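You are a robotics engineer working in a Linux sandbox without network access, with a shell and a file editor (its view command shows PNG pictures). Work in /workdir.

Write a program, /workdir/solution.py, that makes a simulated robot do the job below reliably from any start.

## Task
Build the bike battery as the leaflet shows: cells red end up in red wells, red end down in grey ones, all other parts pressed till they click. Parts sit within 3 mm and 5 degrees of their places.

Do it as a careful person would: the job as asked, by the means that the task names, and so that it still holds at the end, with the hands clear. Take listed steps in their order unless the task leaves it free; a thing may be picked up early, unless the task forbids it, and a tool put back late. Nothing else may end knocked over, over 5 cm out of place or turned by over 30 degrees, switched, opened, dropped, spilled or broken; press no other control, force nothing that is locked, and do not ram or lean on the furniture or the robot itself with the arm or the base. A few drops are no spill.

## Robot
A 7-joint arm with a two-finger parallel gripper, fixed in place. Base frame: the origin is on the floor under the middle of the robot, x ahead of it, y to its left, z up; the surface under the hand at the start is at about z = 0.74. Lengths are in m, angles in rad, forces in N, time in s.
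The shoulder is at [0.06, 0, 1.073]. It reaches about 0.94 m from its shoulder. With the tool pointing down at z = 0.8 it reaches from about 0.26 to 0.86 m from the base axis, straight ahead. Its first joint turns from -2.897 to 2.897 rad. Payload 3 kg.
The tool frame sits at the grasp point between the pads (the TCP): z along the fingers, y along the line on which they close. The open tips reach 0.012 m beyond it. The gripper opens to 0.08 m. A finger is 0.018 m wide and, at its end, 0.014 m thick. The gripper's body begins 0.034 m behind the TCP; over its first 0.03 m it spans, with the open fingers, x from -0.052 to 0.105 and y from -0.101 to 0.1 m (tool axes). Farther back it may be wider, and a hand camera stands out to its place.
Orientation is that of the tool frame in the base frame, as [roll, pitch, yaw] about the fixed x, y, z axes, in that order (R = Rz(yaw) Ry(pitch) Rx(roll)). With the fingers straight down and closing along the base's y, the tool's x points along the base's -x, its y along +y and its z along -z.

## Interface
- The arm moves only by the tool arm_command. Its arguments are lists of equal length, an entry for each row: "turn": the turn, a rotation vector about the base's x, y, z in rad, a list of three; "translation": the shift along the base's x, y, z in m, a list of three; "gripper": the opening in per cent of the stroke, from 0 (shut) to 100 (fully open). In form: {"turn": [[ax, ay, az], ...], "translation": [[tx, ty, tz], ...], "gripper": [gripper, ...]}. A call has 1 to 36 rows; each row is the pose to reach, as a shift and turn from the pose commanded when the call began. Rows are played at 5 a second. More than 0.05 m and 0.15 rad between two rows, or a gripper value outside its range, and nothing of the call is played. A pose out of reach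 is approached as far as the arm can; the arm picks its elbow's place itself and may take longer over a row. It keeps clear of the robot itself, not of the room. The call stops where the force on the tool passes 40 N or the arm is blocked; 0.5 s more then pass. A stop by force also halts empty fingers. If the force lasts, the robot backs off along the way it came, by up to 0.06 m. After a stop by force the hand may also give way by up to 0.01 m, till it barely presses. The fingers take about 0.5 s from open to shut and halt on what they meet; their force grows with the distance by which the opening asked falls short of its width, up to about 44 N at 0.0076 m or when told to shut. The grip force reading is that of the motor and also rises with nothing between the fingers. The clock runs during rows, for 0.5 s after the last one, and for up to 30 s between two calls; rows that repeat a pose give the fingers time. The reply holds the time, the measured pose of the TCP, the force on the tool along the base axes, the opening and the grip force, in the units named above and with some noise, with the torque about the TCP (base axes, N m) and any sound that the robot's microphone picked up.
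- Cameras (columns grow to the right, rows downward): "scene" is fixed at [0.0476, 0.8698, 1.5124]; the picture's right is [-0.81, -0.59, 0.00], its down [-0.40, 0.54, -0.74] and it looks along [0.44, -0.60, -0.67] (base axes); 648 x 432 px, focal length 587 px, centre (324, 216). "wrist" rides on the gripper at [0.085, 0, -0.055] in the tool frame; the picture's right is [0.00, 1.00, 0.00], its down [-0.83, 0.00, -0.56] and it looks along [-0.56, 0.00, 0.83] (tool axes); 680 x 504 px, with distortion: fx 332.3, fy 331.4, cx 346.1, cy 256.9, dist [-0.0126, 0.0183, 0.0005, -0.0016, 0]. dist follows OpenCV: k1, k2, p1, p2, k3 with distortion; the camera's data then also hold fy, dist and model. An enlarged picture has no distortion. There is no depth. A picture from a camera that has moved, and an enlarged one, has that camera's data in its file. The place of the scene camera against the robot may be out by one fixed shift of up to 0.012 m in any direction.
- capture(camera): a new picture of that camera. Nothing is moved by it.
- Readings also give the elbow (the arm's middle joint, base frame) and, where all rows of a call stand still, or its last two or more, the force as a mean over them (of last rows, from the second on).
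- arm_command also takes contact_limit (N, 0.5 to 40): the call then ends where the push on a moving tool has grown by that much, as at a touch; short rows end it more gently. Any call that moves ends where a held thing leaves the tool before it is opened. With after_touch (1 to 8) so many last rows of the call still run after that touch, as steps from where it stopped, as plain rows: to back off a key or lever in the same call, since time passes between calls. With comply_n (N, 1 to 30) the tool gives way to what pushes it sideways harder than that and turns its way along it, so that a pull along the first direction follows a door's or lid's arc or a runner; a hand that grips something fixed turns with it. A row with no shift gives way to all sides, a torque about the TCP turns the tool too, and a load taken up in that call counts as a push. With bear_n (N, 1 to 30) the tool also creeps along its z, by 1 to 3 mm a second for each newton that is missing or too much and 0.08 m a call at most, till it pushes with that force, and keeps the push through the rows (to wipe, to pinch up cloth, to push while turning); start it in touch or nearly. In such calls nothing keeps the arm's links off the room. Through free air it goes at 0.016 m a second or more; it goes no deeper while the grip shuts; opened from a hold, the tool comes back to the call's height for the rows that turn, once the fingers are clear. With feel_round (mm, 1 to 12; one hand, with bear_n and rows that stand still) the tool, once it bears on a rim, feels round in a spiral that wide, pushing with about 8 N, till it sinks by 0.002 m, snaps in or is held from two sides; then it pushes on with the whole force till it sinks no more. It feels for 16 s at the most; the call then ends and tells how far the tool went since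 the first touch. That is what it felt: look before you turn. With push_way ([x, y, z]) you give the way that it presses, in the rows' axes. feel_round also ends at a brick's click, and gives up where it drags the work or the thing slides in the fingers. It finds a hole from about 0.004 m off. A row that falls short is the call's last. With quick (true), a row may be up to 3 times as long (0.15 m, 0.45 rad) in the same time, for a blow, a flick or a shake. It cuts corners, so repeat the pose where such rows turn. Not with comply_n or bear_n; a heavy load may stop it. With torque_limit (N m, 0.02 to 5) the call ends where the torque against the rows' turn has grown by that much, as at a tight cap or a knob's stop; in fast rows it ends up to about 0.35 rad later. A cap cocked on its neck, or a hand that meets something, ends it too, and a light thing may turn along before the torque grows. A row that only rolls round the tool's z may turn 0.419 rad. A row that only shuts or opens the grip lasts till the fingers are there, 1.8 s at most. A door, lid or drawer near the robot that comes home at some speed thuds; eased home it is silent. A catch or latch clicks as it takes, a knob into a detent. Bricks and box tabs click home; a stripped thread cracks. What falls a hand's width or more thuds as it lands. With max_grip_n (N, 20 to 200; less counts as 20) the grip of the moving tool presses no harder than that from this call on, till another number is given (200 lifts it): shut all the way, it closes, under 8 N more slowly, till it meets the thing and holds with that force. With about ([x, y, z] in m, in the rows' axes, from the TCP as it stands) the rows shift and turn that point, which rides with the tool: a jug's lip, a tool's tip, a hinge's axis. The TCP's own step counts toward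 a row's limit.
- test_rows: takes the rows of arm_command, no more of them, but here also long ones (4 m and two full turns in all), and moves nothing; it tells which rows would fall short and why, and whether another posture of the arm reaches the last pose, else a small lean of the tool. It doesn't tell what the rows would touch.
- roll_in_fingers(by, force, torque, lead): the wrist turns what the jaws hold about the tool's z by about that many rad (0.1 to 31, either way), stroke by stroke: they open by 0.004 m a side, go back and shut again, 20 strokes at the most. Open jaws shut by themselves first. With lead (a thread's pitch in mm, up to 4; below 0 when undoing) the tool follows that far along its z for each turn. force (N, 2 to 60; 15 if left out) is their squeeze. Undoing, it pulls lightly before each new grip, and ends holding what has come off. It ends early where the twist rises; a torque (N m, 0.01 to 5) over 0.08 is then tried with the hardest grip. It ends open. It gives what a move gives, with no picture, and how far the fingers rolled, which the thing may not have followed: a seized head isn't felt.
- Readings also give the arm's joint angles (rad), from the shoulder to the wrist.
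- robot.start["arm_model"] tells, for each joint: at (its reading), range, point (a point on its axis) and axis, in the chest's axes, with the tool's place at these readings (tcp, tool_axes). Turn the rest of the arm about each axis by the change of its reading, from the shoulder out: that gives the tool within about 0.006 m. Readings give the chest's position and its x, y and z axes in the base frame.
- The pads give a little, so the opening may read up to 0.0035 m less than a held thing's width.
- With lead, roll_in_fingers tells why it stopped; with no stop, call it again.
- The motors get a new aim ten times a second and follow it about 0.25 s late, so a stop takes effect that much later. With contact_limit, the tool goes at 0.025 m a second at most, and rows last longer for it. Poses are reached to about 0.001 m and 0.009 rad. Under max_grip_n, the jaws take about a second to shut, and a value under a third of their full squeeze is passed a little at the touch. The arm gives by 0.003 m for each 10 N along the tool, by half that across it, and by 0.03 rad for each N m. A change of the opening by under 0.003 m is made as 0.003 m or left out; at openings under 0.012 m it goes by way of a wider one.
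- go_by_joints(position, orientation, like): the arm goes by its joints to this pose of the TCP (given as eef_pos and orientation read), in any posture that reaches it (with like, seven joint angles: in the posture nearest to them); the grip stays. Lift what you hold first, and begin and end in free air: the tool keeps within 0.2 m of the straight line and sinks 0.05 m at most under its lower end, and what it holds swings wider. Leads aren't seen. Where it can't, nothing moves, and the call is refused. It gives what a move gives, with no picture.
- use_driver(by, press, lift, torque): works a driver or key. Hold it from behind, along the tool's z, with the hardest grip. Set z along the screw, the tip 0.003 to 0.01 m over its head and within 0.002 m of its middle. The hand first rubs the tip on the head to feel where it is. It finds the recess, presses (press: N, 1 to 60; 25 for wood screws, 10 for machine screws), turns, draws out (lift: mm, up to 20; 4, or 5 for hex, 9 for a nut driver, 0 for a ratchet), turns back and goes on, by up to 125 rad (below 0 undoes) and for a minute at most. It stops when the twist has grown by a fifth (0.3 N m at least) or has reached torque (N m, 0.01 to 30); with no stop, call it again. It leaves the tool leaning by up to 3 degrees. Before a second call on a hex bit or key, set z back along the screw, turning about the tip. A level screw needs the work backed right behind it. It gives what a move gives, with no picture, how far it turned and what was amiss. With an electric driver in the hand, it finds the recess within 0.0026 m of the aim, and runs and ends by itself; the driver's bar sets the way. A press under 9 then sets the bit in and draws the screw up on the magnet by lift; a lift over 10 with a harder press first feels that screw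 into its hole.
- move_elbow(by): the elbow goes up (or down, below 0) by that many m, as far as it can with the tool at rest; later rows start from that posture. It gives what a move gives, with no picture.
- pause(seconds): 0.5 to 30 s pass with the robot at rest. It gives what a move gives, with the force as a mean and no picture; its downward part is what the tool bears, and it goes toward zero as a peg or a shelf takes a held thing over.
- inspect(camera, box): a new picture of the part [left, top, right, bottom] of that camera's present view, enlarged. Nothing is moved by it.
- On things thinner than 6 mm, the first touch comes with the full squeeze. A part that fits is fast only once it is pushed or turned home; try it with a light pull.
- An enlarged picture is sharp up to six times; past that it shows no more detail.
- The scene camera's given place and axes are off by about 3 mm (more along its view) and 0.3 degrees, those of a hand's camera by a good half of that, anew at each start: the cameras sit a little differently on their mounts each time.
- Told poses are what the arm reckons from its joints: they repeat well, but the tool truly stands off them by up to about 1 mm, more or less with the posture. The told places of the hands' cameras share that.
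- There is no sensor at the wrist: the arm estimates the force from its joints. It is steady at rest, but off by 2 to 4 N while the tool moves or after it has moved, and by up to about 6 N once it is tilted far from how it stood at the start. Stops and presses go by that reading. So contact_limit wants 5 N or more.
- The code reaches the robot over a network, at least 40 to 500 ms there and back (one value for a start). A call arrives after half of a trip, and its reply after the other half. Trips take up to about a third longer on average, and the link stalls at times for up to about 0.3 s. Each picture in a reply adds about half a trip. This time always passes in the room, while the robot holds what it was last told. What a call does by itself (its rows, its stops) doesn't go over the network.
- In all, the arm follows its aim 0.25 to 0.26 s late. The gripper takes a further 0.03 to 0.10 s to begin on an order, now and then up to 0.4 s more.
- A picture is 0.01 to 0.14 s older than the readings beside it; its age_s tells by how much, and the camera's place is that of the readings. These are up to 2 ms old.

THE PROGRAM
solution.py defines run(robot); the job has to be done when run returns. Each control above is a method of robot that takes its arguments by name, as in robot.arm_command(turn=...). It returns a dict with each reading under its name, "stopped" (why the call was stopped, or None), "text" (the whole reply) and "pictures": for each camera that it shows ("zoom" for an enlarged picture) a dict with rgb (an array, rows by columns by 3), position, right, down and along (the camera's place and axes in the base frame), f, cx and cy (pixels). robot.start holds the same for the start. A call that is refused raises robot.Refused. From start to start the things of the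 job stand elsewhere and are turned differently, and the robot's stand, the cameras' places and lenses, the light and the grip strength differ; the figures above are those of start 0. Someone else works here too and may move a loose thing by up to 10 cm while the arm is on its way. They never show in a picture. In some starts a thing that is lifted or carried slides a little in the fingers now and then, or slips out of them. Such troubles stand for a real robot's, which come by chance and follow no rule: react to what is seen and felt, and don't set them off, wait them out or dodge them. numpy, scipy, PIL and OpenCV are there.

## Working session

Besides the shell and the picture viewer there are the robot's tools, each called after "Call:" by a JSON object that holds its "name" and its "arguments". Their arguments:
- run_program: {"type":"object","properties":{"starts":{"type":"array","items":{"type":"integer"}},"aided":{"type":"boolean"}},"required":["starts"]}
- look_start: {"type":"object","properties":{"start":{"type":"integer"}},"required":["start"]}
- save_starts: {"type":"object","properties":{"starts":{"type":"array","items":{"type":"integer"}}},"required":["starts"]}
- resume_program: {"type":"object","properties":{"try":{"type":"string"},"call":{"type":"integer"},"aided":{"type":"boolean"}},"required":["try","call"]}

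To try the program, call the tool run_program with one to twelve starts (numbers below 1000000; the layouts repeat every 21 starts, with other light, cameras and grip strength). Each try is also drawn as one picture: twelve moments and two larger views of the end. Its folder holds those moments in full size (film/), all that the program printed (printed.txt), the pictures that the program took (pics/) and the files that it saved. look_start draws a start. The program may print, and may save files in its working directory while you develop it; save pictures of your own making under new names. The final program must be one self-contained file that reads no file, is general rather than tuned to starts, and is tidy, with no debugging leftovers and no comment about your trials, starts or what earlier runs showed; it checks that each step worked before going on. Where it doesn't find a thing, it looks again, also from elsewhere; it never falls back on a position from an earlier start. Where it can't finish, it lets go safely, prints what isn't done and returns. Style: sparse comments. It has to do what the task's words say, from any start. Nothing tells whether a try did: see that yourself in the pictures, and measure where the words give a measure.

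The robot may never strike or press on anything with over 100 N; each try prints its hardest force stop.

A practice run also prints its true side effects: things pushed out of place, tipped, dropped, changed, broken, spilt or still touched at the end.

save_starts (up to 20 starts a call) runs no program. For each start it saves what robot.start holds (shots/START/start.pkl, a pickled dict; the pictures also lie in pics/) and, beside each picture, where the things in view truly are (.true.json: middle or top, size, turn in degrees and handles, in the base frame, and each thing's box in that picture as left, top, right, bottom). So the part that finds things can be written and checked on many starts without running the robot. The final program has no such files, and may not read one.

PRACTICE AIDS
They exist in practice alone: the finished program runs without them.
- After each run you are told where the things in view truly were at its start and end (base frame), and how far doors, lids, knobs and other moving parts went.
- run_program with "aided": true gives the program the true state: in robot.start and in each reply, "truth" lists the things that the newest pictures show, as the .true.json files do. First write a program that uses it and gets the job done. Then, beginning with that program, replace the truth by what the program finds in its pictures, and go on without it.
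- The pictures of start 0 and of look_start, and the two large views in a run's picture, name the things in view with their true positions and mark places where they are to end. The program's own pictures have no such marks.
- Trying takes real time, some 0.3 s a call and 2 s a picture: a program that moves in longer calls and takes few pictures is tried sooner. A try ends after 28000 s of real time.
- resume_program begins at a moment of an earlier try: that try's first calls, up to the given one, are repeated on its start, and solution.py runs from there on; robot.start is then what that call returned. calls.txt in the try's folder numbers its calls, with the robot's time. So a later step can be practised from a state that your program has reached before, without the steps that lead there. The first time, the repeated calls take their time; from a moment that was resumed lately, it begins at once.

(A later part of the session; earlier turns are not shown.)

```bash
cd /workdir; mkdir -p dev; cat > dev/lib0.py <<'EOF'
import numpy as np, cv2, pickle, time
from scipy.spatial.transform import Rotation as Rot

def rmat(rpy): return Rot.from_euler('xyz', rpy).as_matrix()
def down(yaw): # tool x points along -(cos yaw, sin yaw)
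    return Rot.from_euler('z', yaw).as_matrix() @ np.diag([-1.,1,-1])
class Arm:
    def __init__(s, robot):
        s.r=robot; s.last=robot.start
        s.p=np.array(s.last['eef_pos']); s.R=rmat(s.last['orientation']); s.g=100
        s.n=0
    def go(s,p=None,R=None,g=None,step=0.04,hold=1,**kw):
        p=s.p if p is None else np.array(p,float); R=s.R if R is None else R; g=s.g if g is None else g
        d=p-s.p; w=Rot.from_matrix(R@s.R.T).as_rotvec()
        n=int(max(1,np.ceil(np.linalg.norm(d)/step),np.ceil(np.linalg.norm(w)/0.13)))
        f=[(i+1)/n for i in range(n)]+[1]*hold
        o=s.r.arm_command(turn=[(w*k).tolist() for k in f],translation=[(d*k).tolist() for k in f],gripper=[g]*len(f),**kw)
        s.last=o; s.g=g
        if o['stopped']:
            s.p=np.array(o['eef_pos']); s.R=rmat(o['orientation'])
        else: s.p=p; s.R=R
        return o
    def save(s,pic,name):
        cv2.imwrite(name+'.png',pic['rgb'][:,:,::-1]); pickle.dump({k:v for k,v in pic.items() if k!='rgb'},open(name+'.pkl','wb'))
    def cap(s,name,cam='wrist'):
        o=s.r.capture(camera=cam); p=o['pictures'][cam]; s.save(p,name); return p
    def zoom(s,name,box,cam='wrist'):
        o=s.r.inspect(camera=cam,box=[int(b) for b in box]); p=o['pictures']['zoom']; s.save(p,name); return p
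EOF
cat dev/lib0.py > solution.py; cat >> solution.py <<'EOF'
def run(robot):
    a=Arm(robot)
    t=time.time()
    p=a.zoom('leaf',[80,0,320,215],'scene'); print({k:(v.shape if k=='rgb' else v) for k,v in p.items()}, time.time()-t)
    a.zoom('leaf1',[90,50,200,130],'scene')
    a.zoom('leaf2',[180,10,290,90],'scene')
    a.zoom('leaf3',[120,90,230,190],'scene')
    a.zoom('leaf4',[200,55,310,160],'scene')
    t=time.time()
    o=a.go([0.55,0.15,0.95],down(0)); print(o['text'], list(o.keys()), list(o['pictures'].keys()), time.time()-t)
    a.cap('w1')
    p=a.zoom('w1z',[170,50,510,302]); print({k:(v.shape if k=='rgb' else v) for k,v in p.items()})
    o=a.go([0.60,0.15,1.0],down(0)); print(o['text'])
    a.cap('w2')
    p=a.zoom('w2z',[170,200,510,452])
    print(robot.start.get('truth'))
    print(o.get('truth'))
EOF
```

```text
(no output)
```

Call:
{"name": "run_program", "arguments": {"starts": [0], "aided": true}}

```text
start 0: the program ran to its end; ended at 10 s after 11 calls; force stops 0; side effects: none; picture: runs/002_start0/film.png
truly, at the start (base frame, m): battery cell middle [0.434, 0.574, 0.772], turned -21.0 degrees; battery cell middle [0.591, 0.678, 0.772], turned 74.0 degrees; battery cell middle [0.516, 0.519, 0.776], turned -13.0 degrees; battery cell middle [0.564, 0.521, 0.776], turned 24.0 degrees; battery cell middle [0.374, 0.441, 0.772], turned 147.0 degrees; battery cell middle [0.566, 0.473, 0.776], turned 98.0 degrees; battery cell middle [0.52, 0.423, 0.776], turned 135.0 degrees; battery cell middle [0.568, 0.425, 0.776], turned 172.0 degrees; battery cell middle [0.38, 0.275, 0.772], turned -13.0 degrees; battery cell middle [0.57, 0.377, 0.776], turned -114.0 degrees; cell bridge middle [0.686, 0.22, 0.751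], turned -91.0 degrees; cell bridge middle [0.675, 0.146, 0.751], turned -58.0 degrees; cell bridge middle [0.481, -0.027, 0.751], turned -49.0 degrees; cell bridge middle [0.668, 0.059, 0.751], turned 161.0 degrees; cell bridge middle [0.632, -0.29, 0.751], turned -87.0 degrees; control board middle [0.683, -0.045, 0.776], turned -101.0 degrees
truly, at the end (base frame, m): battery cell middle [0.434, 0.574, 0.772], turned -21.0 degrees; battery cell middle [0.591, 0.678, 0.772], turned 74.0 degrees; battery cell middle [0.516, 0.519, 0.776], turned -13.0 degrees; battery cell middle [0.564, 0.521, 0.776], turned 24.0 degrees; battery cell middle [0.374, 0.441, 0.772], turned 147.0 degrees; battery cell middle [0.566, 0.473, 0.776], turned 98.0 degrees; battery cell middle [0.52, 0.423, 0.776], turned 135.0 degrees; battery cell middle [0.568, 0.425, 0.776], turned 172.0 degrees; battery cell middle [0.38, 0.275, 0.772], turned -13.0 degrees; battery cell middle [0.57, 0.377, 0.776], turned -114.0 degrees; cell bridge middle [0.686, 0.22, 0.751], turned -91.0 degrees; cell bridge middle [0.675, 0.146, 0.751], turned -58.0 degrees; cell bridge middle [0.481, -0.027, 0.751], turned -49.0 degrees; cell bridge middle [0.668, 0.059, 0.751], turned 161.0 degrees; cell bridge middle [0.632, -0.29, 0.751], turned -87.0 degrees; control board middle [0.683, -0.045, 0.776], turned -101.0 degrees
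'tilt': 0, 'foot_top_z': [0.74, 0.763]}, {'name': 'control board', 'centre': [0.683, -0.045, 0.776], 'size': [0.01, 0.05, 0.056], 'yaw': -101.0, 'tilt': 0, 'foot_top_z': [0.748, 0.804]}]
[{'name': 'battery cell', 'centre': [0.434, 0.574, 0.772], 'size': [0.018, 0.018, 0.065], 'yaw': -21.0, 'tilt': 0, 'foot_top_z': [0.74, 0.805]}, {'name': 'battery cell', 'centre': [0.591, 0.678, 0.772], 'size': [0.018, 0.018, 0.065], 'yaw': 74.0, 'tilt': 0, 'foot_top_z': [0.74, 0.805]}, {'name': 'battery cell', 'centre': [0.516, 0.519, 0.776], 'size': [0.018, 0.018, 0.065], 'yaw': -13.0, 'tilt': 180, 'foot_top_z': [0.744, 0.809]}, {'name': 'battery cell', 'centre': [0.564, 0.521, 0.776], 'size': [0.018, 0.018, 0.065], 'yaw': 24.0, 'tilt': 180, 'foot_top_z': [0.744, 0.809]}, {'name': 'battery cell', 'centre': [0.374, 0.441, 0.772], 'size': [0.018, 0.018, 0.065], 'yaw': 147.0, 'tilt': 0, 'foot_top_z': [0.74, 0.805]}, {'name': 'battery cell', 'centre': [0.566, 0.473, 0.776], 'size': [0.018, 0.018, 0.065], 'yaw': 98.0, 'tilt': 180, 'foot_top_z': [0.744, 0.809]}, {'name': 'battery cell', 'centre': [0.52, 0.423, 0.776], 'size': [0.018, 0.018, 0.065], 'yaw': 135.0, 'tilt': 180, 'foot_top_z': [0.744, 0.809]}, {'name': 'battery cell', 'centre': [0.568, 0.425, 0.776], 'size': [0.018, 0.018, 0.065], 'yaw': 172.0, 'tilt': 0, 'foot_top_z': [0.744, 0.809]}, {'name': 'battery cell', 'centre': [0.38, 0.275, 0.772], 'size': [0.018, 0.018, 0.065], 'yaw': -13.0, 'tilt': 0, 'foot_top_z': [0.74, 0.805]}, {'name': 'battery cell', 'centre': [0.57, 0.377, 0.776], 'size': [0.018, 0.018, 0.065], 'yaw': -114.0, 'tilt': 180, 'foot_top_z': [0.744, 0.809]}, {'name': 'cell bridge', 'centre': [0.686, 0.22, 0.751], 'size': [0.024, 0.062, 0.023], 'yaw': -91.0, 'tilt': 0, 'foot_top_z': [0.74, 0.763]}, {'name': 'cell bridge',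 'centre': [0.675, 0.146, 0.751], 'size': [0.024, 0.062, 0.023], 'yaw': -58.0, 'tilt': 0, 'foot_top_z': [0.74, 0.763]}, {'name': 'cell bridge', 'centre': [0.481, -0.027, 0.751], 'size': [0.024, 0.062, 0.023], 'yaw': -49.0, 'tilt': 0, 'foot_top_z': [0.74, 0.763]}, {'name': 'cell bridge', 'centre': [0.668, 0.059, 0.751], 'size': [0.024, 0.062, 0.023], 'yaw': 161.0, 'tilt': 0, 'foot_top_z': [0.74, 0.763]}, {'name': 'cell bridge', 'centre': [0.632, -0.29, 0.751], 'size': [0.024, 0.062, 0.023], 'yaw': -87.0, 'tilt': 0, 'foot_top_z': [0.74, 0.763]}, {'name': 'control board', 'centre': [0.683, -0.045, 0.776], 'size': [0.01, 0.05, 0.056], 'yaw': -101.0, 'tilt': 0, 'foot_top_z': [0.748, 0.804]}]
```

```bash
cd /workdir; ls -R runs/002_start0; cut -c1-900 runs/002_start0/printed.txt | head -50; cat runs/002_start0/calls.txt | cut -c1-300
```

```text
runs/002_start0:
calls.txt
film
film.png
leaf.pkl
leaf.png
leaf1.pkl
leaf1.png
leaf2.pkl
leaf2.png
leaf3.pkl
leaf3.png
leaf4.pkl
leaf4.png
pics
printed.txt
solution.py
w1.pkl
w1.png
w1z.pkl
w1z.png
w2.pkl
w2.png
w2z.pkl
w2z.png

runs/002_start0/film:
00_0s.png
01_0s.png
02_0s.png
03_5s.png
04_5s.png
05_5s.png
06_5s.png
07_5s.png
08_5s.png
09_10s.png
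10_10s.png
11_10s.png

runs/002_start0/pics:
000_scene.json
000_scene.png
000_wrist.json
000_wrist.png
001_zoom.json
001_zoom.png
002_zoom.json
002_zoom.png
003_zoom.json
003_zoom.png
004_zoom.json
004_zoom.png
005_zoom.json
005_zoom.png
008_wrist.json
008_wrist.png
009_zoom.json
009_zoom.png
011_wrist.json
011_wrist.png
012_zoom.json
012_zoom.png
{'position': array([0.0476, 0.8698, 1.5124]), 'right': array([-0.8056, -0.5925,  0.    ]), 'down': array([-0.3993,  0.5429, -0.7388]), 'along': array([ 0.4377, -0.5951, -0.6739]), 'f': 1178.7, 'cx': 573.2, 'cy': 434.0, 'age_s': 0.029, 'rgb': (432, 648, 3)} 0.6974871158599854
time: 5.4
eef_pos: [0.5495, 0.1499, 0.95]
orientation: [3.141, -0.002, -3.141]
wrist_force: [-0.8, 1.6, -0.8]
torque: [-0.35, -0.16, -0.04]
gripper_width: 0.0799
gripper_force: 0.1
joint angles: [0.387, 0.066, -0.091, 2.33, 0.01, 0.747, 0.29]
elbow: [0.1581, 0.032, 1.3829]
joints allow a turn about the tool's z of: [1.745, -3.84]
chest position: [0.0001, 0.0001, 1.0728]
chest axes: [[1.0, 0.0, 0.0], [0.0, 1.0, 0.0], [0.0, 0.0, 1.0]] ['stopped', 'text', 'time', 'eef_pos', 'orientation', 'wrist_force', 'torque', 'gripper_width', 'gripper_force', 'joint angles', 'elbow', "joints allow a turn about the tool's z of", 'chest position', 'chest axes', 'truth', 'pictures'] [] 1.0380783081054688
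{'position': array([0.4651, 0.1505, 1.0051]), 'right': array([-1.e-04,  1.e+00,  6.e-04]), 'down': array([ 8.279e-01, -4.000e-04,  5.608e-01]), 'along': array([ 5.608e-01,  5.000e-04, -8.279e-01]), 'f': 662.9, 'cx': 351.2, 'cy': 415.8, 'age_s': 0.025, 'rgb': (507, 680, 3)}
time: 8.3
eef_pos: [0.6002, 0.1492, 1.0]
orientation: [3.139, -0.002, -3.141]
wrist_force: [-0.7, 0.8, -0.8]
torque: [-0.2, 0.06, 0.1]
gripper_width: 0.0799
gripper_force: 0.0
joint angles: [0.368, 0.117, -0.099, 2.114, 0.016, 0.913, 0.258]
elbow: [0.1729, 0.0348, 1.3769]
joints allow a turn about the tool's z of: [1.745, -3.84]
chest position: [0.0, 0.0001, 1.0728]
chest axes: [[1.0, 0.0, 0.0], [0.0, 1.0, 0.0], [0.0, 0.0, 1.0]]
[{'name': 'battery cell', 'centre': [0.434, 0.574, 0.772], 'size': [0.018, 0.018, 0.065], 'yaw': -21.0, 'tilt': 0, 'foot_top_z': [0.74, 0.805]}, {'name': 'battery cell', 'centre': [0.591, 0.678, 0.772], 'size': [0.018, 0.018, 0.065], 'yaw': 74.0, 'tilt': 0, 'foot_top_z': [0.74, 0.805]}, {'name': 'battery cell', 'centre': [0.516, 0.519, 0.776], 'size': [0.018, 0.018, 0.065], 'yaw': -13.0, 'tilt': 180, 'foot_top_z': [0.744, 0.809]}, {'name': 'battery cell', 'centre': [0.564, 0.521, 0.776], 'size': [0.018, 0.018, 0.065], 'yaw': 24.0, 'tilt': 180, 'foot_top_z': [0.744, 0.809]}, {'name': 'battery cell', 'centre': [0.374, 0.441, 0.772], 'size': [0.018, 0.018, 0.065], 'yaw': 147.0, 'tilt': 0, 'foot_top_z': [0.74, 0.805]}, {'name': 'battery cell', 'centre': [0.566, 0.473, 0.776], 'size': [0.018, 0.018, 0.065], 'yaw': 98.0, 'tilt': 180, 'foot_top_z': [0.744, 0.809]}, {'name': 'battery cell', 'cen
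[{'name': 'battery cell', 'centre': [0.434, 0.574, 0.772], 'size': [0.018, 0.018, 0.065], 'yaw': -21.0, 'tilt': 0, 'foot_top_z': [0.74, 0.805]}, {'name': 'battery cell', 'centre': [0.591, 0.678, 0.772], 'size': [0.018, 0.018, 0.065], 'yaw': 74.0, 'tilt': 0, 'foot_top_z': [0.74, 0.805]}, {'name': 'battery cell', 'centre': [0.516, 0.519, 0.776], 'size': [0.018, 0.018, 0.065], 'yaw': -13.0, 'tilt': 180, 'foot_top_z': [0.744, 0.809]}, {'name': 'battery cell', 'centre': [0.564, 0.521, 0.776], 'size': [0.018, 0.018, 0.065], 'yaw': 24.0, 'tilt': 180, 'foot_top_z': [0.744, 0.809]}, {'name': 'battery cell', 'centre': [0.374, 0.441, 0.772], 'size': [0.018, 0.018, 0.065], 'yaw': 147.0, 'tilt': 0, 'foot_top_z': [0.74, 0.805]}, {'name': 'battery cell', 'centre': [0.566, 0.473, 0.776], 'size': [0.018, 0.018, 0.065], 'yaw': 98.0, 'tilt': 180, 'foot_top_z': [0.744, 0.809]}, {'name': 'battery cell', 'cen
1 0.2 s inspect
2 0.9 s inspect
3 1.6 s inspect
4 2.3 s inspect
5 3.0 s inspect
6 5.4 s arm_command
7 5.8 s capture
8 6.5 s inspect
9 8.3 s arm_command
10 8.7 s capture
11 9.4 s inspect
```

```bash
cd /workdir/runs/002_start0; python3 -c "
import cv2, numpy as np
ims=[cv2.resize(cv2.imread(f'leaf{i}.png'),(972,648),interpolation=cv2.INTER_CUBIC) for i in range(1,5)]
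cv2.imwrite('../../v/a.png',np.vstack([np.hstack(ims[:2]),np.hstack(ims[2:])]))
ims=[cv2.imread(f'{i}.png')[:504] for i in ['w1','w1z','w2','w2z']]
cv2.imwrite('../../v/b.png',np.vstack([np.hstack(ims[:2]),np.hstack(ims[2:])]))
"
```

```text
(no output)
```

View /workdir/v/a.png

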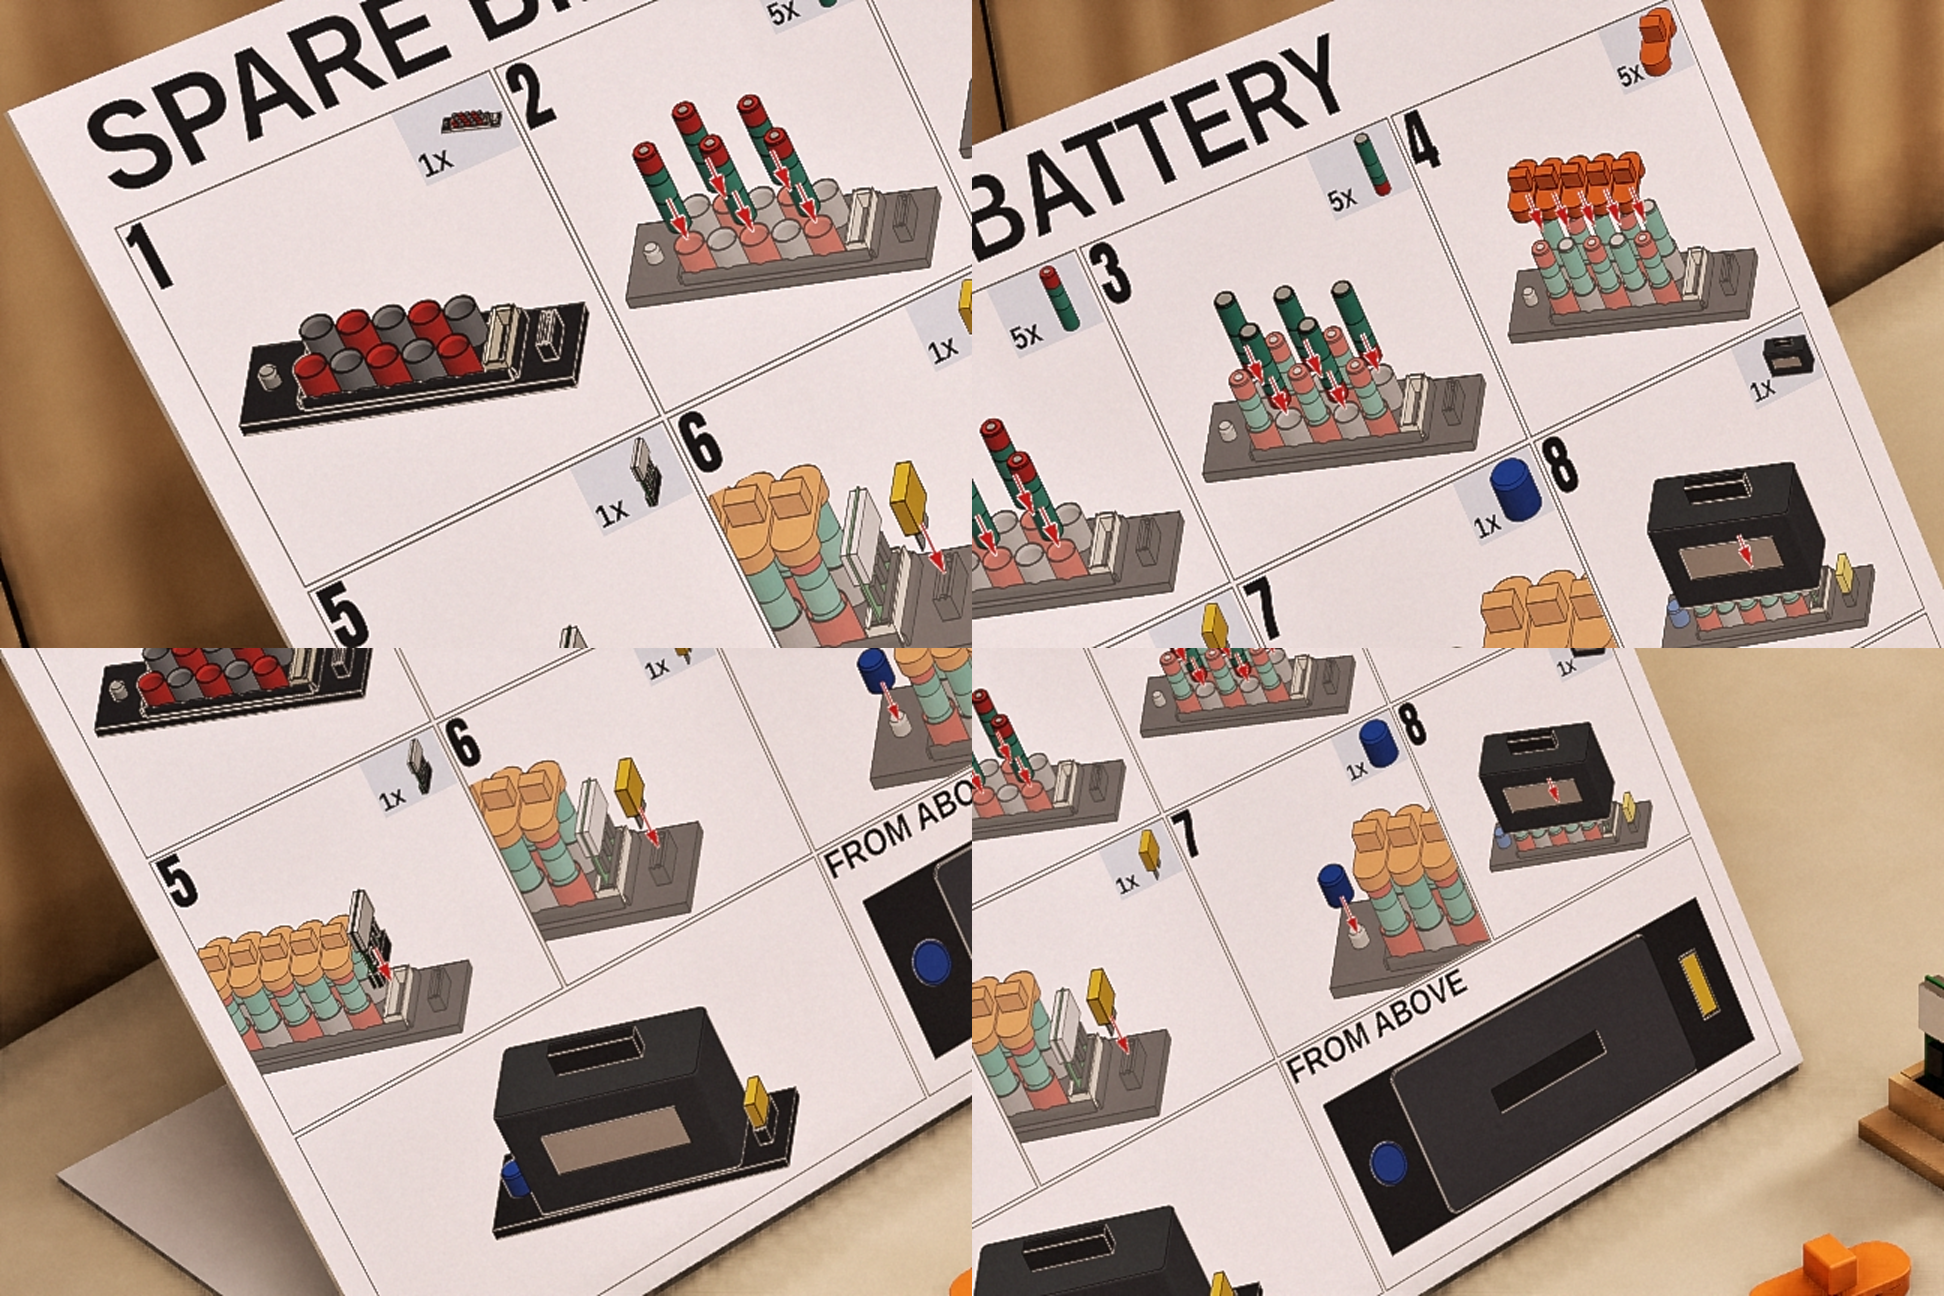

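View /workdir/v/b.png

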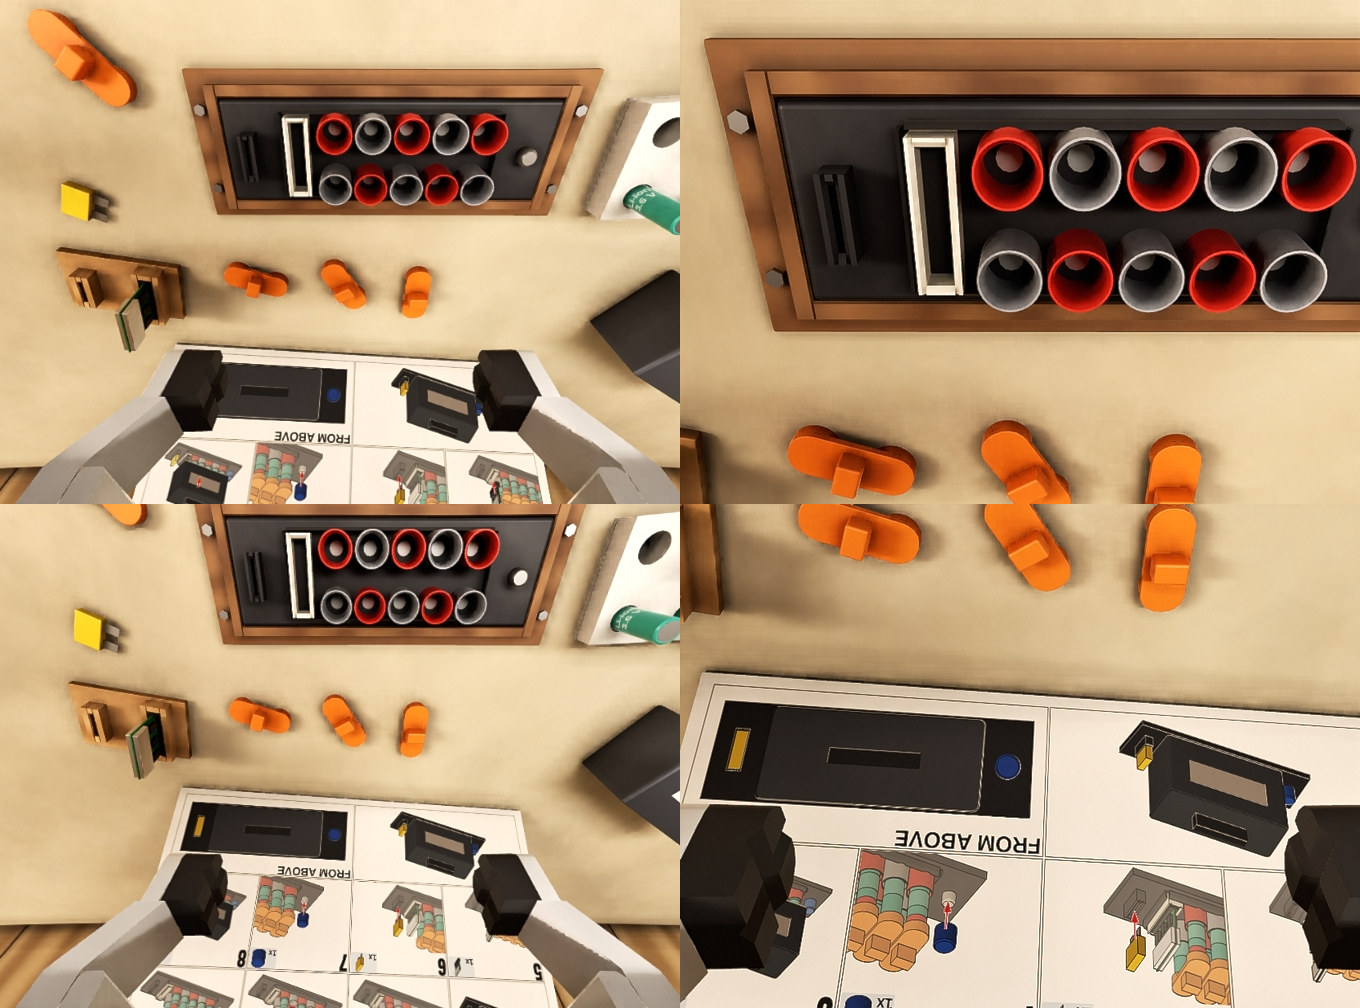

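```bash
cd /workdir; cat > dev/k0.py <<'EOF'
import pickle, json, numpy as np
from scipy.spatial.transform import Rotation as Rot
np.set_printoptions(precision=4,suppress=True,linewidth=200)
def fk(m,q):
    R=np.eye(3);t=np.zeros(3);out=[]
    for i in range(7):
        a=np.array(m['axis'][i]);a/=np.linalg.norm(a);p=np.array(m['point'][i])
        out.append((R@p+t,R@a))
        Ri=Rot.from_rotvec(a*(q[i]-m['at'][i])).as_matrix()
        t=t+R@(p-Ri@p);R=R@Ri
    return R@np.array(m['tcp'])+t,R@np.array(m['tool_axes']).T,out
for i in [0,4,13]:
    d=pickle.load(open(f'shots/{i}/start.pkl','rb'));m=d['arm_model']
    p,R,o=fk(m,np.zeros(7)); print(i,p,'\n',R)
    for a,b in o: print(a,b)
    print(m['range'])
for i in range(20):
    d=pickle.load(open(f'shots/{i}/start.pkl','rb'));m=d['arm_model']
    t=json.load(open(f'shots/{i}/pics/000_scene.true.json'))['things']
    r=sorted([(round(float(np.hypot(x['centre'][0]-m['point'][0][0],x['centre'][1]-m['point'][0][1])),3),x['name'][:7]) for x in t])
    print(i,m['point'][0],r[-4:])
EOF
python3 dev/k0.py
```

```text
0 [-0.028  -0.      0.9069] 
 [[ 1.     -0.0001  0.0001]
 [ 0.0001  1.     -0.0001]
 [-0.0001  0.0001  1.    ]]
[0.06 0.   0.  ] [0. 0. 1.]
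[0.06 0.   0.  ] [0. 1. 0.]
[ 0.06  -0.     0.316] [ 0. -0.  1.]
[0.1425 0.     0.3159] [0. 1. 0.]
[0.06   0.     0.6999] [0.0001 0.     1.    ]
[0.06   0.     0.6999] [-0.0001  1.      0.    ]
[-0.0279 -0.      0.8069] [ 0.0001 -0.0001  1.    ]
[[-2.86234, 2.86234], [-1.72788, 1.72788], [-2.86234, 2.86234], [0.10472, 3.03687], [-2.86234, 2.86234], [-0.57596, 3.12414], [-3.64774, 2.07694]]
4 [-0.0281 -0.      0.9069] 
 [[ 1.      0.     -0.0001]
 [-0.      1.     -0.    ]
 [ 0.0001  0.      1.    ]]
[0.06 0.   0.  ] [0. 0. 1.]
[0.06 0.   0.  ] [-0.0001  1.      0.    ]
[0.06  0.    0.316] [-0.0001  0.      1.    ]
[ 0.1425 -0.      0.316 ] [-0.0001  1.      0.    ]
[ 0.0599 -0.      0.6999] [-0.0001  0.      1.    ]
[ 0.0599 -0.      0.6999] [-0.  1.  0.]
[-0.0281 -0.      0.8069] [-0.0001 -0.      1.    ]
[[-2.86234, 2.86234], [-1.72788, 1.72788], [-2.86234, 2.86234], [0.10472, 3.03687], [-2.86234, 2.86234], [-0.57596, 3.12414], [-3.64774, 2.07694]]
13 [-0.028  -0.0001  0.907 ] 
 [[ 1.      0.0002  0.0001]
 [-0.0002  1.     -0.    ]
 [-0.0001  0.      1.    ]]
[0.06 0.   0.  ] [0. 0. 1.]
[0.06 0.   0.  ] [0. 1. 0.]
[ 0.06  -0.     0.316] [-0. -0.  1.]
[0.1425 0.     0.316 ] [0.0001 1.     0.    ]
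[0.06   0.     0.6999] [ 0.0001 -0.0001  1.    ]
[0.06   0.     0.6999] [0.0002 1.     0.    ]
[-0.028 -0.     0.807] [ 0.0001 -0.      1.    ]
[[-2.86234, 2.86234], [-1.72788, 1.72788], [-2.86234, 2.86234], [0.10472, 3.03687], [-2.86234, 2.86234], [-0.57596, 3.12414], [-3.64774, 2.07694]]
0 [0.06, 0.0, 0.0] [(0.691, 'battery'), (0.693, 'battery'), (0.725, 'battery'), (0.861, 'battery')]
1 [0.06, 0.0, 0.0] [(0.704, 'battery'), (0.708, 'cell br'), (0.776, 'battery'), (0.836, 'battery')]
2 [0.06, 0.0, 0.0] [(0.653, 'battery'), (0.699, 'battery'), (0.737, 'cell br'), (0.793, 'battery')]
3 [0.06, 0.0, 0.0] [(0.733, 'cell br'), (0.74, 'battery'), (0.796, 'battery'), (0.832, 'battery')]
4 [0.06, 0.0, 0.0] [(0.642, 'battery'), (0.662, 'cell br'), (0.723, 'battery'), (0.894, 'battery')]
5 [0.06, 0.0, 0.0] [(0.646, 'cell br'), (0.669, 'battery'), (0.669, 'battery'), (0.745, 'battery')]
6 [0.06, 0.0, 0.0] [(0.759, 'cell br'), (0.782, 'battery'), (0.783, 'cell br'), (0.825, 'cell br')]
7 [0.06, 0.0, 0.0] [(0.736, 'cell br'), (0.763, 'battery'), (0.799, 'battery'), (0.817, 'battery')]
8 [0.06, 0.0, 0.0] [(0.733, 'battery'), (0.754, 'battery'), (0.759, 'battery'), (0.847, 'battery')]
9 [0.06, 0.0, 0.0] [(0.663, 'control'), (0.664, 'cell br'), (0.668, 'battery'), (0.772, 'battery')]
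10 [0.06, 0.0, 0.0] [(0.715, 'cell br'), (0.722, 'control'), (0.734, 'battery'), (0.841, 'battery')]
11 [0.06, 0.0, 0.0] [(0.808, 'battery'), (0.82, 'battery'), (0.855, 'battery'), (0.89, 'battery')]
12 [0.06, 0.0, 0.0] [(0.64, 'battery'), (0.644, 'cell br'), (0.665, 'cell br'), (0.772, 'battery')]
13 [0.06, 0.0, 0.0] [(0.711, 'battery'), (0.741, 'battery'), (0.777, 'battery'), (0.864, 'battery')]
14 [0.06, 0.0, 0.0] [(0.786, 'battery'), (0.804, 'battery'), (0.817, 'cell br'), (0.825, 'battery')]
15 [0.06, 0.0, 0.0] [(0.748, 'battery'), (0.75, 'battery'), (0.782, 'battery'), (0.79, 'battery')]
16 [0.06, 0.0, 0.0] [(0.687, 'battery'), (0.72, 'battery'), (0.73, 'cell br'), (0.837, 'battery')]
17 [0.06, 0.0, 0.0] [(0.709, 'battery'), (0.739, 'battery'), (0.772, 'cell br'), (0.894, 'battery')]
18 [0.06, 0.0, 0.0] [(0.695, 'battery'), (0.696, 'cell br'), (0.746, 'cell br'), (0.766, 'battery')]
19 [0.06, 0.0, 0.0] [(0.634, 'battery'), (0.635, 'control'), (0.666, 'battery'), (0.735, 'battery')]
```

```bash
cd /workdir; cat >> dev/lib0.py <<'EOF'
def proj(pic,P):
    P=np.asarray(P,float)-pic['position']
    z=P@pic['along']; x=P@pic['right']/z; y=P@pic['down']/z
    if 'dist' in pic:
        k1,k2,p1,p2,k3=pic['dist']; r=x*x+y*y; s=1+k1*r+k2*r*r+k3*r**3
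        x,y=x*s+2*p1*x*y+p2*(r+2*x*x), y*s+p1*(r+2*y*y)+2*p2*x*y
    return np.stack([pic['cx']+pic['f']*x,pic['cy']+pic.get('fy',pic['f'])*y],-1)
def wristcam(a):
    s=a.r.start; w=s['pictures']['wrist']; R0=rmat(s['orientation']); R=rmat(a.last['orientation'])@R0.T
    c=dict(w); c['position']=np.array(a.last['eef_pos'])+R@(w['position']-s['eef_pos'])
    for k in ('right','down','along'): c[k]=R@w[k]
    return c
def goyaw(a,p,yaw,tilt=0):
    y0=getattr(a,'yaw',0.); t0=getattr(a,'tilt',0.)
    n=int(np.ceil(abs(yaw-y0)/2.0)) or 1; p0=a.p.copy()
    for i in range(1,n+1):
        o=a.go(p0+(np.array(p)-p0)*i/n,down(y0+(yaw-y0)*i/n)@Rot.from_euler('y',t0+(tilt-t0)*i/n).as_matrix(),hold=2 if i==n else 0)
    a.yaw=yaw; a.tilt=tilt
    print('at',np.round(p,3),round(yaw,2),o['stopped'],np.round(np.array(o['eef_pos'])-p,4),o['joint angles'])
def zoomat(a,name,P,size):
    c=wristcam(a); u=proj(c,P); h=c['f']*size/2/((np.array(P)-c['position'])@c['along'])
    h=min(h,338); w=h*504/680
    u[0]=np.clip(u[0],h,680-h); u[1]=np.clip(u[1],w,504-w)
    return a.zoom(name,[u[0]-h,u[1]-w,u[0]+h,u[1]+w])
def look(a,P,az,dist,z):
    az=np.radians(az); d=np.array([np.cos(az),np.sin(az),0]); p=np.array(P)-(dist-0.085)*d; p[2]=z
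    goyaw(a,p,az)
EOF
cat dev/lib0.py > solution.py; cat >> solution.py <<'EOF'
def run(robot):
    a=Arm(robot)
    B=np.array([0.555,0.175,0.765]); y=np.array([0,1.,0])
    F=[0.59,-0.07,0.745]; C=[0.41,0.08,0.75]; K=[0.683,-0.045,0.776]; G=[0.481,-0.027,0.751]; L=[0.72,0.52,0.78]
    for az,dist,z in [(0,0.05,0.93),(0,0.2,0.88),(90,0.1,0.93),(90,0.25,0.88),(180,0.08,0.93),(-90,0.1,0.93),(-90,0.25,0.9)]:
        look(a,B,az,dist,z)
        n=f'base_{az}_{int(dist*100)}'
        a.cap(n)
        zoomat(a,n+'a',B-0.08*y,0.13); zoomat(a,n+'b',B,0.13); zoomat(a,n+'c',B+0.08*y,0.13)
        if az==90 and dist>0.2:
            a.zoom('hand1',[250,20,500,187],'scene')
    for az,dist,z in [(-90,0.2,0.87),(-40,0.2,0.87),(0,0.2,0.87),(90,0.2,0.87),(60,0.06,0.9)]:
        look(a,K,az,dist,z)
        n=f'board_{az}'
        zoomat(a,n,K,0.12); zoomat(a,f'stand_{az}',np.array(K)+[0,-0.03,-0.02],0.16)
    for az,dist,z in [(-80,0.2,0.85),(0,0.2,0.85),(0,0.04,0.88),(90,0.2,0.85)]:
        look(a,F,az,dist,z); zoomat(a,f'fuse_{az}_{int(dist*100)}',F,0.08)
    for az,dist,z in [(130,0.22,0.83),(40,0.04,0.88),(-50,0.22,0.83),(-110,0.22,0.83)]:
        look(a,G,az,dist,z); zoomat(a,f'bridge_{az}',G,0.09)
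    for az,dist,z in [(-90,0.22,0.84),(-90,0.04,0.88)]:
        look(a,C,az,dist,z); zoomat(a,f'cap_{int(dist*100)}',C,0.07)
    look(a,[0.85,0.15,0.9],0,0.25,1.05)
    a.cap('leafw')
    for i,P in enumerate([[0.85,0.3,0.88],[0.85,0.2,0.88],[0.85,0.1,0.88],[0.85,0.0,0.88],[0.8,0.26,0.8]]):
        zoomat(a,f'leafw{i}',P,0.16)
    for az,dist,z in [(0,0.25,0.92),(40,0.25,0.92),(40,0.08,1.0),(100,0.2,1.0),(-60,0.25,0.92)]:
        look(a,L,az,dist,z); zoomat(a,f'lid_{az}_{int(dist*100)}',L,0.25)
EOF
```

```text
(no output)
```

Call:
{"name": "run_program", "arguments": {"starts": [0]}}

```text
start 0: the program ran to its end; ended at 140 s after 92 calls; force stops 0; side effects: none; picture: runs/003_start0/film.png
truly, at the start (base frame, m): battery cell middle [0.434, 0.574, 0.772], turned -21.0 degrees; battery cell middle [0.591, 0.678, 0.772], turned 74.0 degrees; battery cell middle [0.516, 0.519, 0.776], turned -13.0 degrees; battery cell middle [0.564, 0.521, 0.776], turned 24.0 degrees; battery cell middle [0.374, 0.441, 0.772], turned 147.0 degrees; battery cell middle [0.566, 0.473, 0.776], turned 98.0 degrees; battery cell middle [0.52, 0.423, 0.776], turned 135.0 degrees; battery cell middle [0.568, 0.425, 0.776], turned 172.0 degrees; battery cell middle [0.38, 0.275, 0.772], turned -13.0 degrees; battery cell middle [0.57, 0.377, 0.776], turned -114.0 degrees; cell bridge middle [0.686, 0.22, 0.751], turned -91.0 degrees; cell bridge middle [0.675, 0.146, 0.751], turned -58.0 degrees; cell bridge middle [0.481, -0.027, 0.751], turned -49.0 degrees; cell bridge middle [0.668, 0.059, 0.751], turned 161.0 degrees; cell bridge middle [0.632, -0.29, 0.751], turned -87.0 degrees; control board middle [0.683, -0.045, 0.776], turned -101.0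 degrees
truly, at the end (base frame, m): battery cell middle [0.434, 0.574, 0.772], turned -21.0 degrees; battery cell middle [0.591, 0.678, 0.772], turned 74.0 degrees; battery cell middle [0.516, 0.519, 0.776], turned -13.0 degrees; battery cell middle [0.564, 0.521, 0.776], turned 24.0 degrees; battery cell middle [0.374, 0.441, 0.772], turned 147.0 degrees; battery cell middle [0.566, 0.473, 0.776], turned 98.0 degrees; battery cell middle [0.52, 0.423, 0.776], turned 135.0 degrees; battery cell middle [0.568, 0.425, 0.776], turned 172.0 degrees; battery cell middle [0.38, 0.275, 0.772], turned -13.0 degrees; battery cell middle [0.57, 0.377, 0.776], turned -114.0 degrees; cell bridge middle [0.686, 0.22, 0.751], turned -91.0 degrees; cell bridge middle [0.675, 0.146, 0.751], turned -58.0 degrees; cell bridge middle [0.481, -0.027, 0.751], turned -49.0 degrees; cell bridge middle [0.668, 0.059, 0.751], turned 161.0 degrees; plug-in fuse middle [0.586, -0.075, 0.744], turned 64.0 degrees; socket cap middle [0.41, 0.078, 0.749], turned -54.0 degrees
001 0.0001 0.    ] [0.59, 0.154, -0.223, 2.276, 0.047, 0.719, 1.902]
at [0.555 0.34  0.9  ] -1.57 None [-0.0004 -0.0004  0.0001] [0.864, 0.391, -0.271, 2.028, 0.152, 0.74, 2.073]
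at [0.683 0.07  0.87 ] -1.57 None [ 0.0001 -0.0004 -0.0001] [0.429, 0.525, -0.337, 1.918, 0.251, 0.737, 1.52]
at [0.595 0.029 0.87 ] -0.7 None [ 0.0005 -0.0001  0.0002] [0.281, 0.295, -0.222, 2.272, 0.124, 0.586, 0.661]
at [ 0.568 -0.045  0.87 ] 0.0 None [-0.0001 -0.0007  0.0004] [0.084, 0.23, -0.168, 2.367, 0.077, 0.546, -0.145]
at [ 0.683 -0.16   0.87 ] 1.57 None [-0.0002  0.     -0.0003] [-0.312, 0.543, 0.066, 1.848, -0.051, 0.756, -1.791]
at [ 0.696 -0.023  0.9  ] 1.05 None [-0.0004  0.      0.    ] [-0.058, 0.468, 0.023, 1.881, -0.017, 0.792, -1.07]
at [0.57  0.043 0.85 ] -1.4 None [0.0002 0.     0.0001] [0.471, 0.302, -0.367, 2.354, 0.213, 0.513, 1.33]
at [ 0.475 -0.07   0.85 ] 0.0 None [0.0001 0.     0.    ] [0.133, 0.094, -0.286, 2.658, 0.063, 0.4, -0.211]
at [ 0.635 -0.07   0.88 ] 0.0 None [ 0.0001 -0.0001 -0.0001] [0.14, 0.38, -0.264, 2.107, 0.152, 0.677, -0.223]
at [ 0.59  -0.185  0.85 ] 1.57 None [ 0.     -0.0001 -0.0001] [-0.309, 0.387, -0.026, 2.18, 0.016, 0.578, -1.918]
at [ 0.568 -0.13   0.83 ] 2.27 None [ 0.0001 -0.0001  0.0006] [-0.377, 0.356, 0.117, 2.311, -0.094, 0.478, -2.454]
at [0.515 0.002 0.88 ] 0.7 None [ 0.0002 -0.0006 -0.0002] [-0.007, 0.08, 0.01, 2.55, -0.005, 0.51, -0.691]
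at [0.394 0.076 0.83 ] -0.87 None [-0.0001 -0.0006 -0.0002] [0.138, -0.003, 0.084, 2.901, -0.01, 0.243, 1.101]
at [0.527 0.1   0.83 ] -1.92 None [ 0.0001 -0.0002  0.0001] [0.339, 0.264, -0.117, 2.471, 0.08, 0.405, 2.073]
at [0.41  0.215 0.84 ] -1.57 None [-0.0003 -0.001  -0.0005] [0.696, 0.101, -0.138, 2.693, 0.042, 0.347, 2.089]
at [0.41  0.035 0.88 ] -1.57 None [-0.0005 -0.0005 -0.0001] [0.501, -0.197, -0.45, 2.876, -0.194, 0.45, 1.803]
at [0.685 0.15  1.05 ] 0.0 None [-0.0002 -0.0008 -0.0006] [0.602, 0.33, -0.417, 1.716, 0.147, 1.131, 0.143]
at [0.555 0.52  0.92 ] 0.0 None [ 0.     -0.0002 -0.0001] [0.974, 0.693, -0.211, 1.461, 0.162, 1.007, 0.724]
at [0.594 0.414 0.92 ] 0.7 None [-0.0001 -0.0003 -0.0001] [0.757, 0.548, -0.115, 1.693, 0.079, 0.902, -0.082]
at [0.724 0.523 1.   ] 0.7 None [-0.0357 -0.0306 -0.0224] [0.691, 1.127, -0.087, 0.527, 0.08, 1.489, -0.052]
at [0.74  0.407 1.   ] 1.75 None [-0.0359 -0.031  -0.0224] [0.522, 0.724, 0.009, 1.237, -0.007, 1.18, -1.215]
at [0.638 0.663 0.92 ] -1.05 None [-0.0163 -0.0843 -0.006 ] [0.86, 1.253, -0.216, 0.469, 0.206, 1.428, 1.241]
```

```bash
cd /workdir; cat runs/003*/printed.txt; cat > dev/tile.py <<'EOF'
import sys, cv2, numpy as np, os
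def tile(files,cols,out='/workdir/v/a.png',size=(680,504)):
    ims=[]
    for f in files:
        im=cv2.imread(f) if isinstance(f,str) else f
        im=cv2.resize(im,size,interpolation=cv2.INTER_AREA if im.shape[1]>size[0] else cv2.INTER_CUBIC)
        if isinstance(f,str): cv2.putText(im,os.path.basename(f)[:-4],(4,16),0,0.55,(255,0,255),2)
        ims.append(im)
    while len(ims)%cols: ims.append(np.zeros_like(ims[0]))
    cv2.imwrite(out,np.vstack([np.hstack(ims[i:i+cols]) for i in range(0,len(ims),cols)]))
if __name__=='__main__':
    w=int(sys.argv[3])
    tile(sys.argv[4:],int(sys.argv[2]),'/workdir/v/'+sys.argv[1]+'.png',(w,w*504//680))
EOF
cd runs/003*; python3 ../../dev/tile.py a 3 680 base_0_5a.png base_0_5c.png base_0_20a.png base_0_20c.png base_90_25a.png base_-90_25c.png;  python3 ../../dev/tile.py b 3 680 board_*.png stand_60.png
```

```text
at [0.59  0.175 0.93 ] 0.0 None [-0.0005 -0.0001 -0.0001] [0.389, 0.22, -0.072, 2.178, 0.024, 0.745, 0.302]
at [0.44  0.175 0.88 ] 0.0 None [-0.     -0.0005 -0.0003] [0.447, -0.007, -0.017, 2.67, 0.0, 0.478, 0.429]
at [0.555 0.16  0.93 ] 1.57 None [ 0.0002 -0.0005 -0.0001] [0.321, 0.122, -0.01, 2.316, 0.005, 0.7, -1.26]
at [0.555 0.01  0.88 ] 1.57 None [-0.0002 -0.0004 -0.0002] [0.136, 0.173, -0.113, 2.419, 0.042, 0.548, -1.58]
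at [0.55  0.175 0.93 ] 3.14 None [-0.0002 -0.0005 -0.0008] [0.187, 0.126, 0.155, 2.314, -0.031, 0.703, -2.779]
at [0.555 0.19  0.93 ] -1.57 None [0.0001 0.0001 0.    ] [0.59, 0.154, -0.223, 2.276, 0.047, 0.719, 1.902]
at [0.555 0.34  0.9  ] -1.57 None [-0.0004 -0.0004  0.0001] [0.864, 0.391, -0.271, 2.028, 0.152, 0.74, 2.073]
at [0.683 0.07  0.87 ] -1.57 None [ 0.0001 -0.0004 -0.0001] [0.429, 0.525, -0.337, 1.918, 0.251, 0.737, 1.52]
at [0.595 0.029 0.87 ] -0.7 None [ 0.0005 -0.0001  0.0002] [0.281, 0.295, -0.222, 2.272, 0.124, 0.586, 0.661]
at [ 0.568 -0.045  0.87 ] 0.0 None [-0.0001 -0.0007  0.0004] [0.084, 0.23, -0.168, 2.367, 0.077, 0.546, -0.145]
at [ 0.683 -0.16   0.87 ] 1.57 None [-0.0002  0.     -0.0003] [-0.312, 0.543, 0.066, 1.848, -0.051, 0.756, -1.791]
at [ 0.696 -0.023  0.9  ] 1.05 None [-0.0004  0.      0.    ] [-0.058, 0.468, 0.023, 1.881, -0.017, 0.792, -1.07]
at [0.57  0.043 0.85 ] -1.4 None [0.0002 0.     0.0001] [0.471, 0.302, -0.367, 2.354, 0.213, 0.513, 1.33]
at [ 0.475 -0.07   0.85 ] 0.0 None [0.0001 0.     0.    ] [0.133, 0.094, -0.286, 2.658, 0.063, 0.4, -0.211]
at [ 0.635 -0.07   0.88 ] 0.0 None [ 0.0001 -0.0001 -0.0001] [0.14, 0.38, -0.264, 2.107, 0.152, 0.677, -0.223]
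at [ 0.59  -0.185  0.85 ] 1.57 None [ 0.     -0.0001 -0.0001] [-0.309, 0.387, -0.026, 2.18, 0.016, 0.578, -1.918]
at [ 0.568 -0.13   0.83 ] 2.27 None [ 0.0001 -0.0001  0.0006] [-0.377, 0.356, 0.117, 2.311, -0.094, 0.478, -2.454]
at [0.515 0.002 0.88 ] 0.7 None [ 0.0002 -0.0006 -0.0002] [-0.007, 0.08, 0.01, 2.55, -0.005, 0.51, -0.691]
at [0.394 0.076 0.83 ] -0.87 None [-0.0001 -0.0006 -0.0002] [0.138, -0.003, 0.084, 2.901, -0.01, 0.243, 1.101]
at [0.527 0.1   0.83 ] -1.92 None [ 0.0001 -0.0002  0.0001] [0.339, 0.264, -0.117, 2.471, 0.08, 0.405, 2.073]
at [0.41  0.215 0.84 ] -1.57 None [-0.0003 -0.001  -0.0005] [0.696, 0.101, -0.138, 2.693, 0.042, 0.347, 2.089]
at [0.41  0.035 0.88 ] -1.57 None [-0.0005 -0.0005 -0.0001] [0.501, -0.197, -0.45, 2.876, -0.194, 0.45, 1.803]
at [0.685 0.15  1.05 ] 0.0 None [-0.0002 -0.0008 -0.0006] [0.602, 0.33, -0.417, 1.716, 0.147, 1.131, 0.143]
at [0.555 0.52  0.92 ] 0.0 None [ 0.     -0.0002 -0.0001] [0.974, 0.693, -0.211, 1.461, 0.162, 1.007, 0.724]
at [0.594 0.414 0.92 ] 0.7 None [-0.0001 -0.0003 -0.0001] [0.757, 0.548, -0.115, 1.693, 0.079, 0.902, -0.082]
at [0.724 0.523 1.   ] 0.7 None [-0.0357 -0.0306 -0.0224] [0.691, 1.127, -0.087, 0.527, 0.08, 1.489, -0.052]
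at [0.74  0.407 1.   ] 1.75 None [-0.0359 -0.031  -0.0224] [0.522, 0.724, 0.009, 1.237, -0.007, 1.18, -1.215]
at [0.638 0.663 0.92 ] -1.05 None [-0.0163 -0.0843 -0.006 ] [0.86, 1.253, -0.216, 0.469, 0.206, 1.428, 1.241]
```

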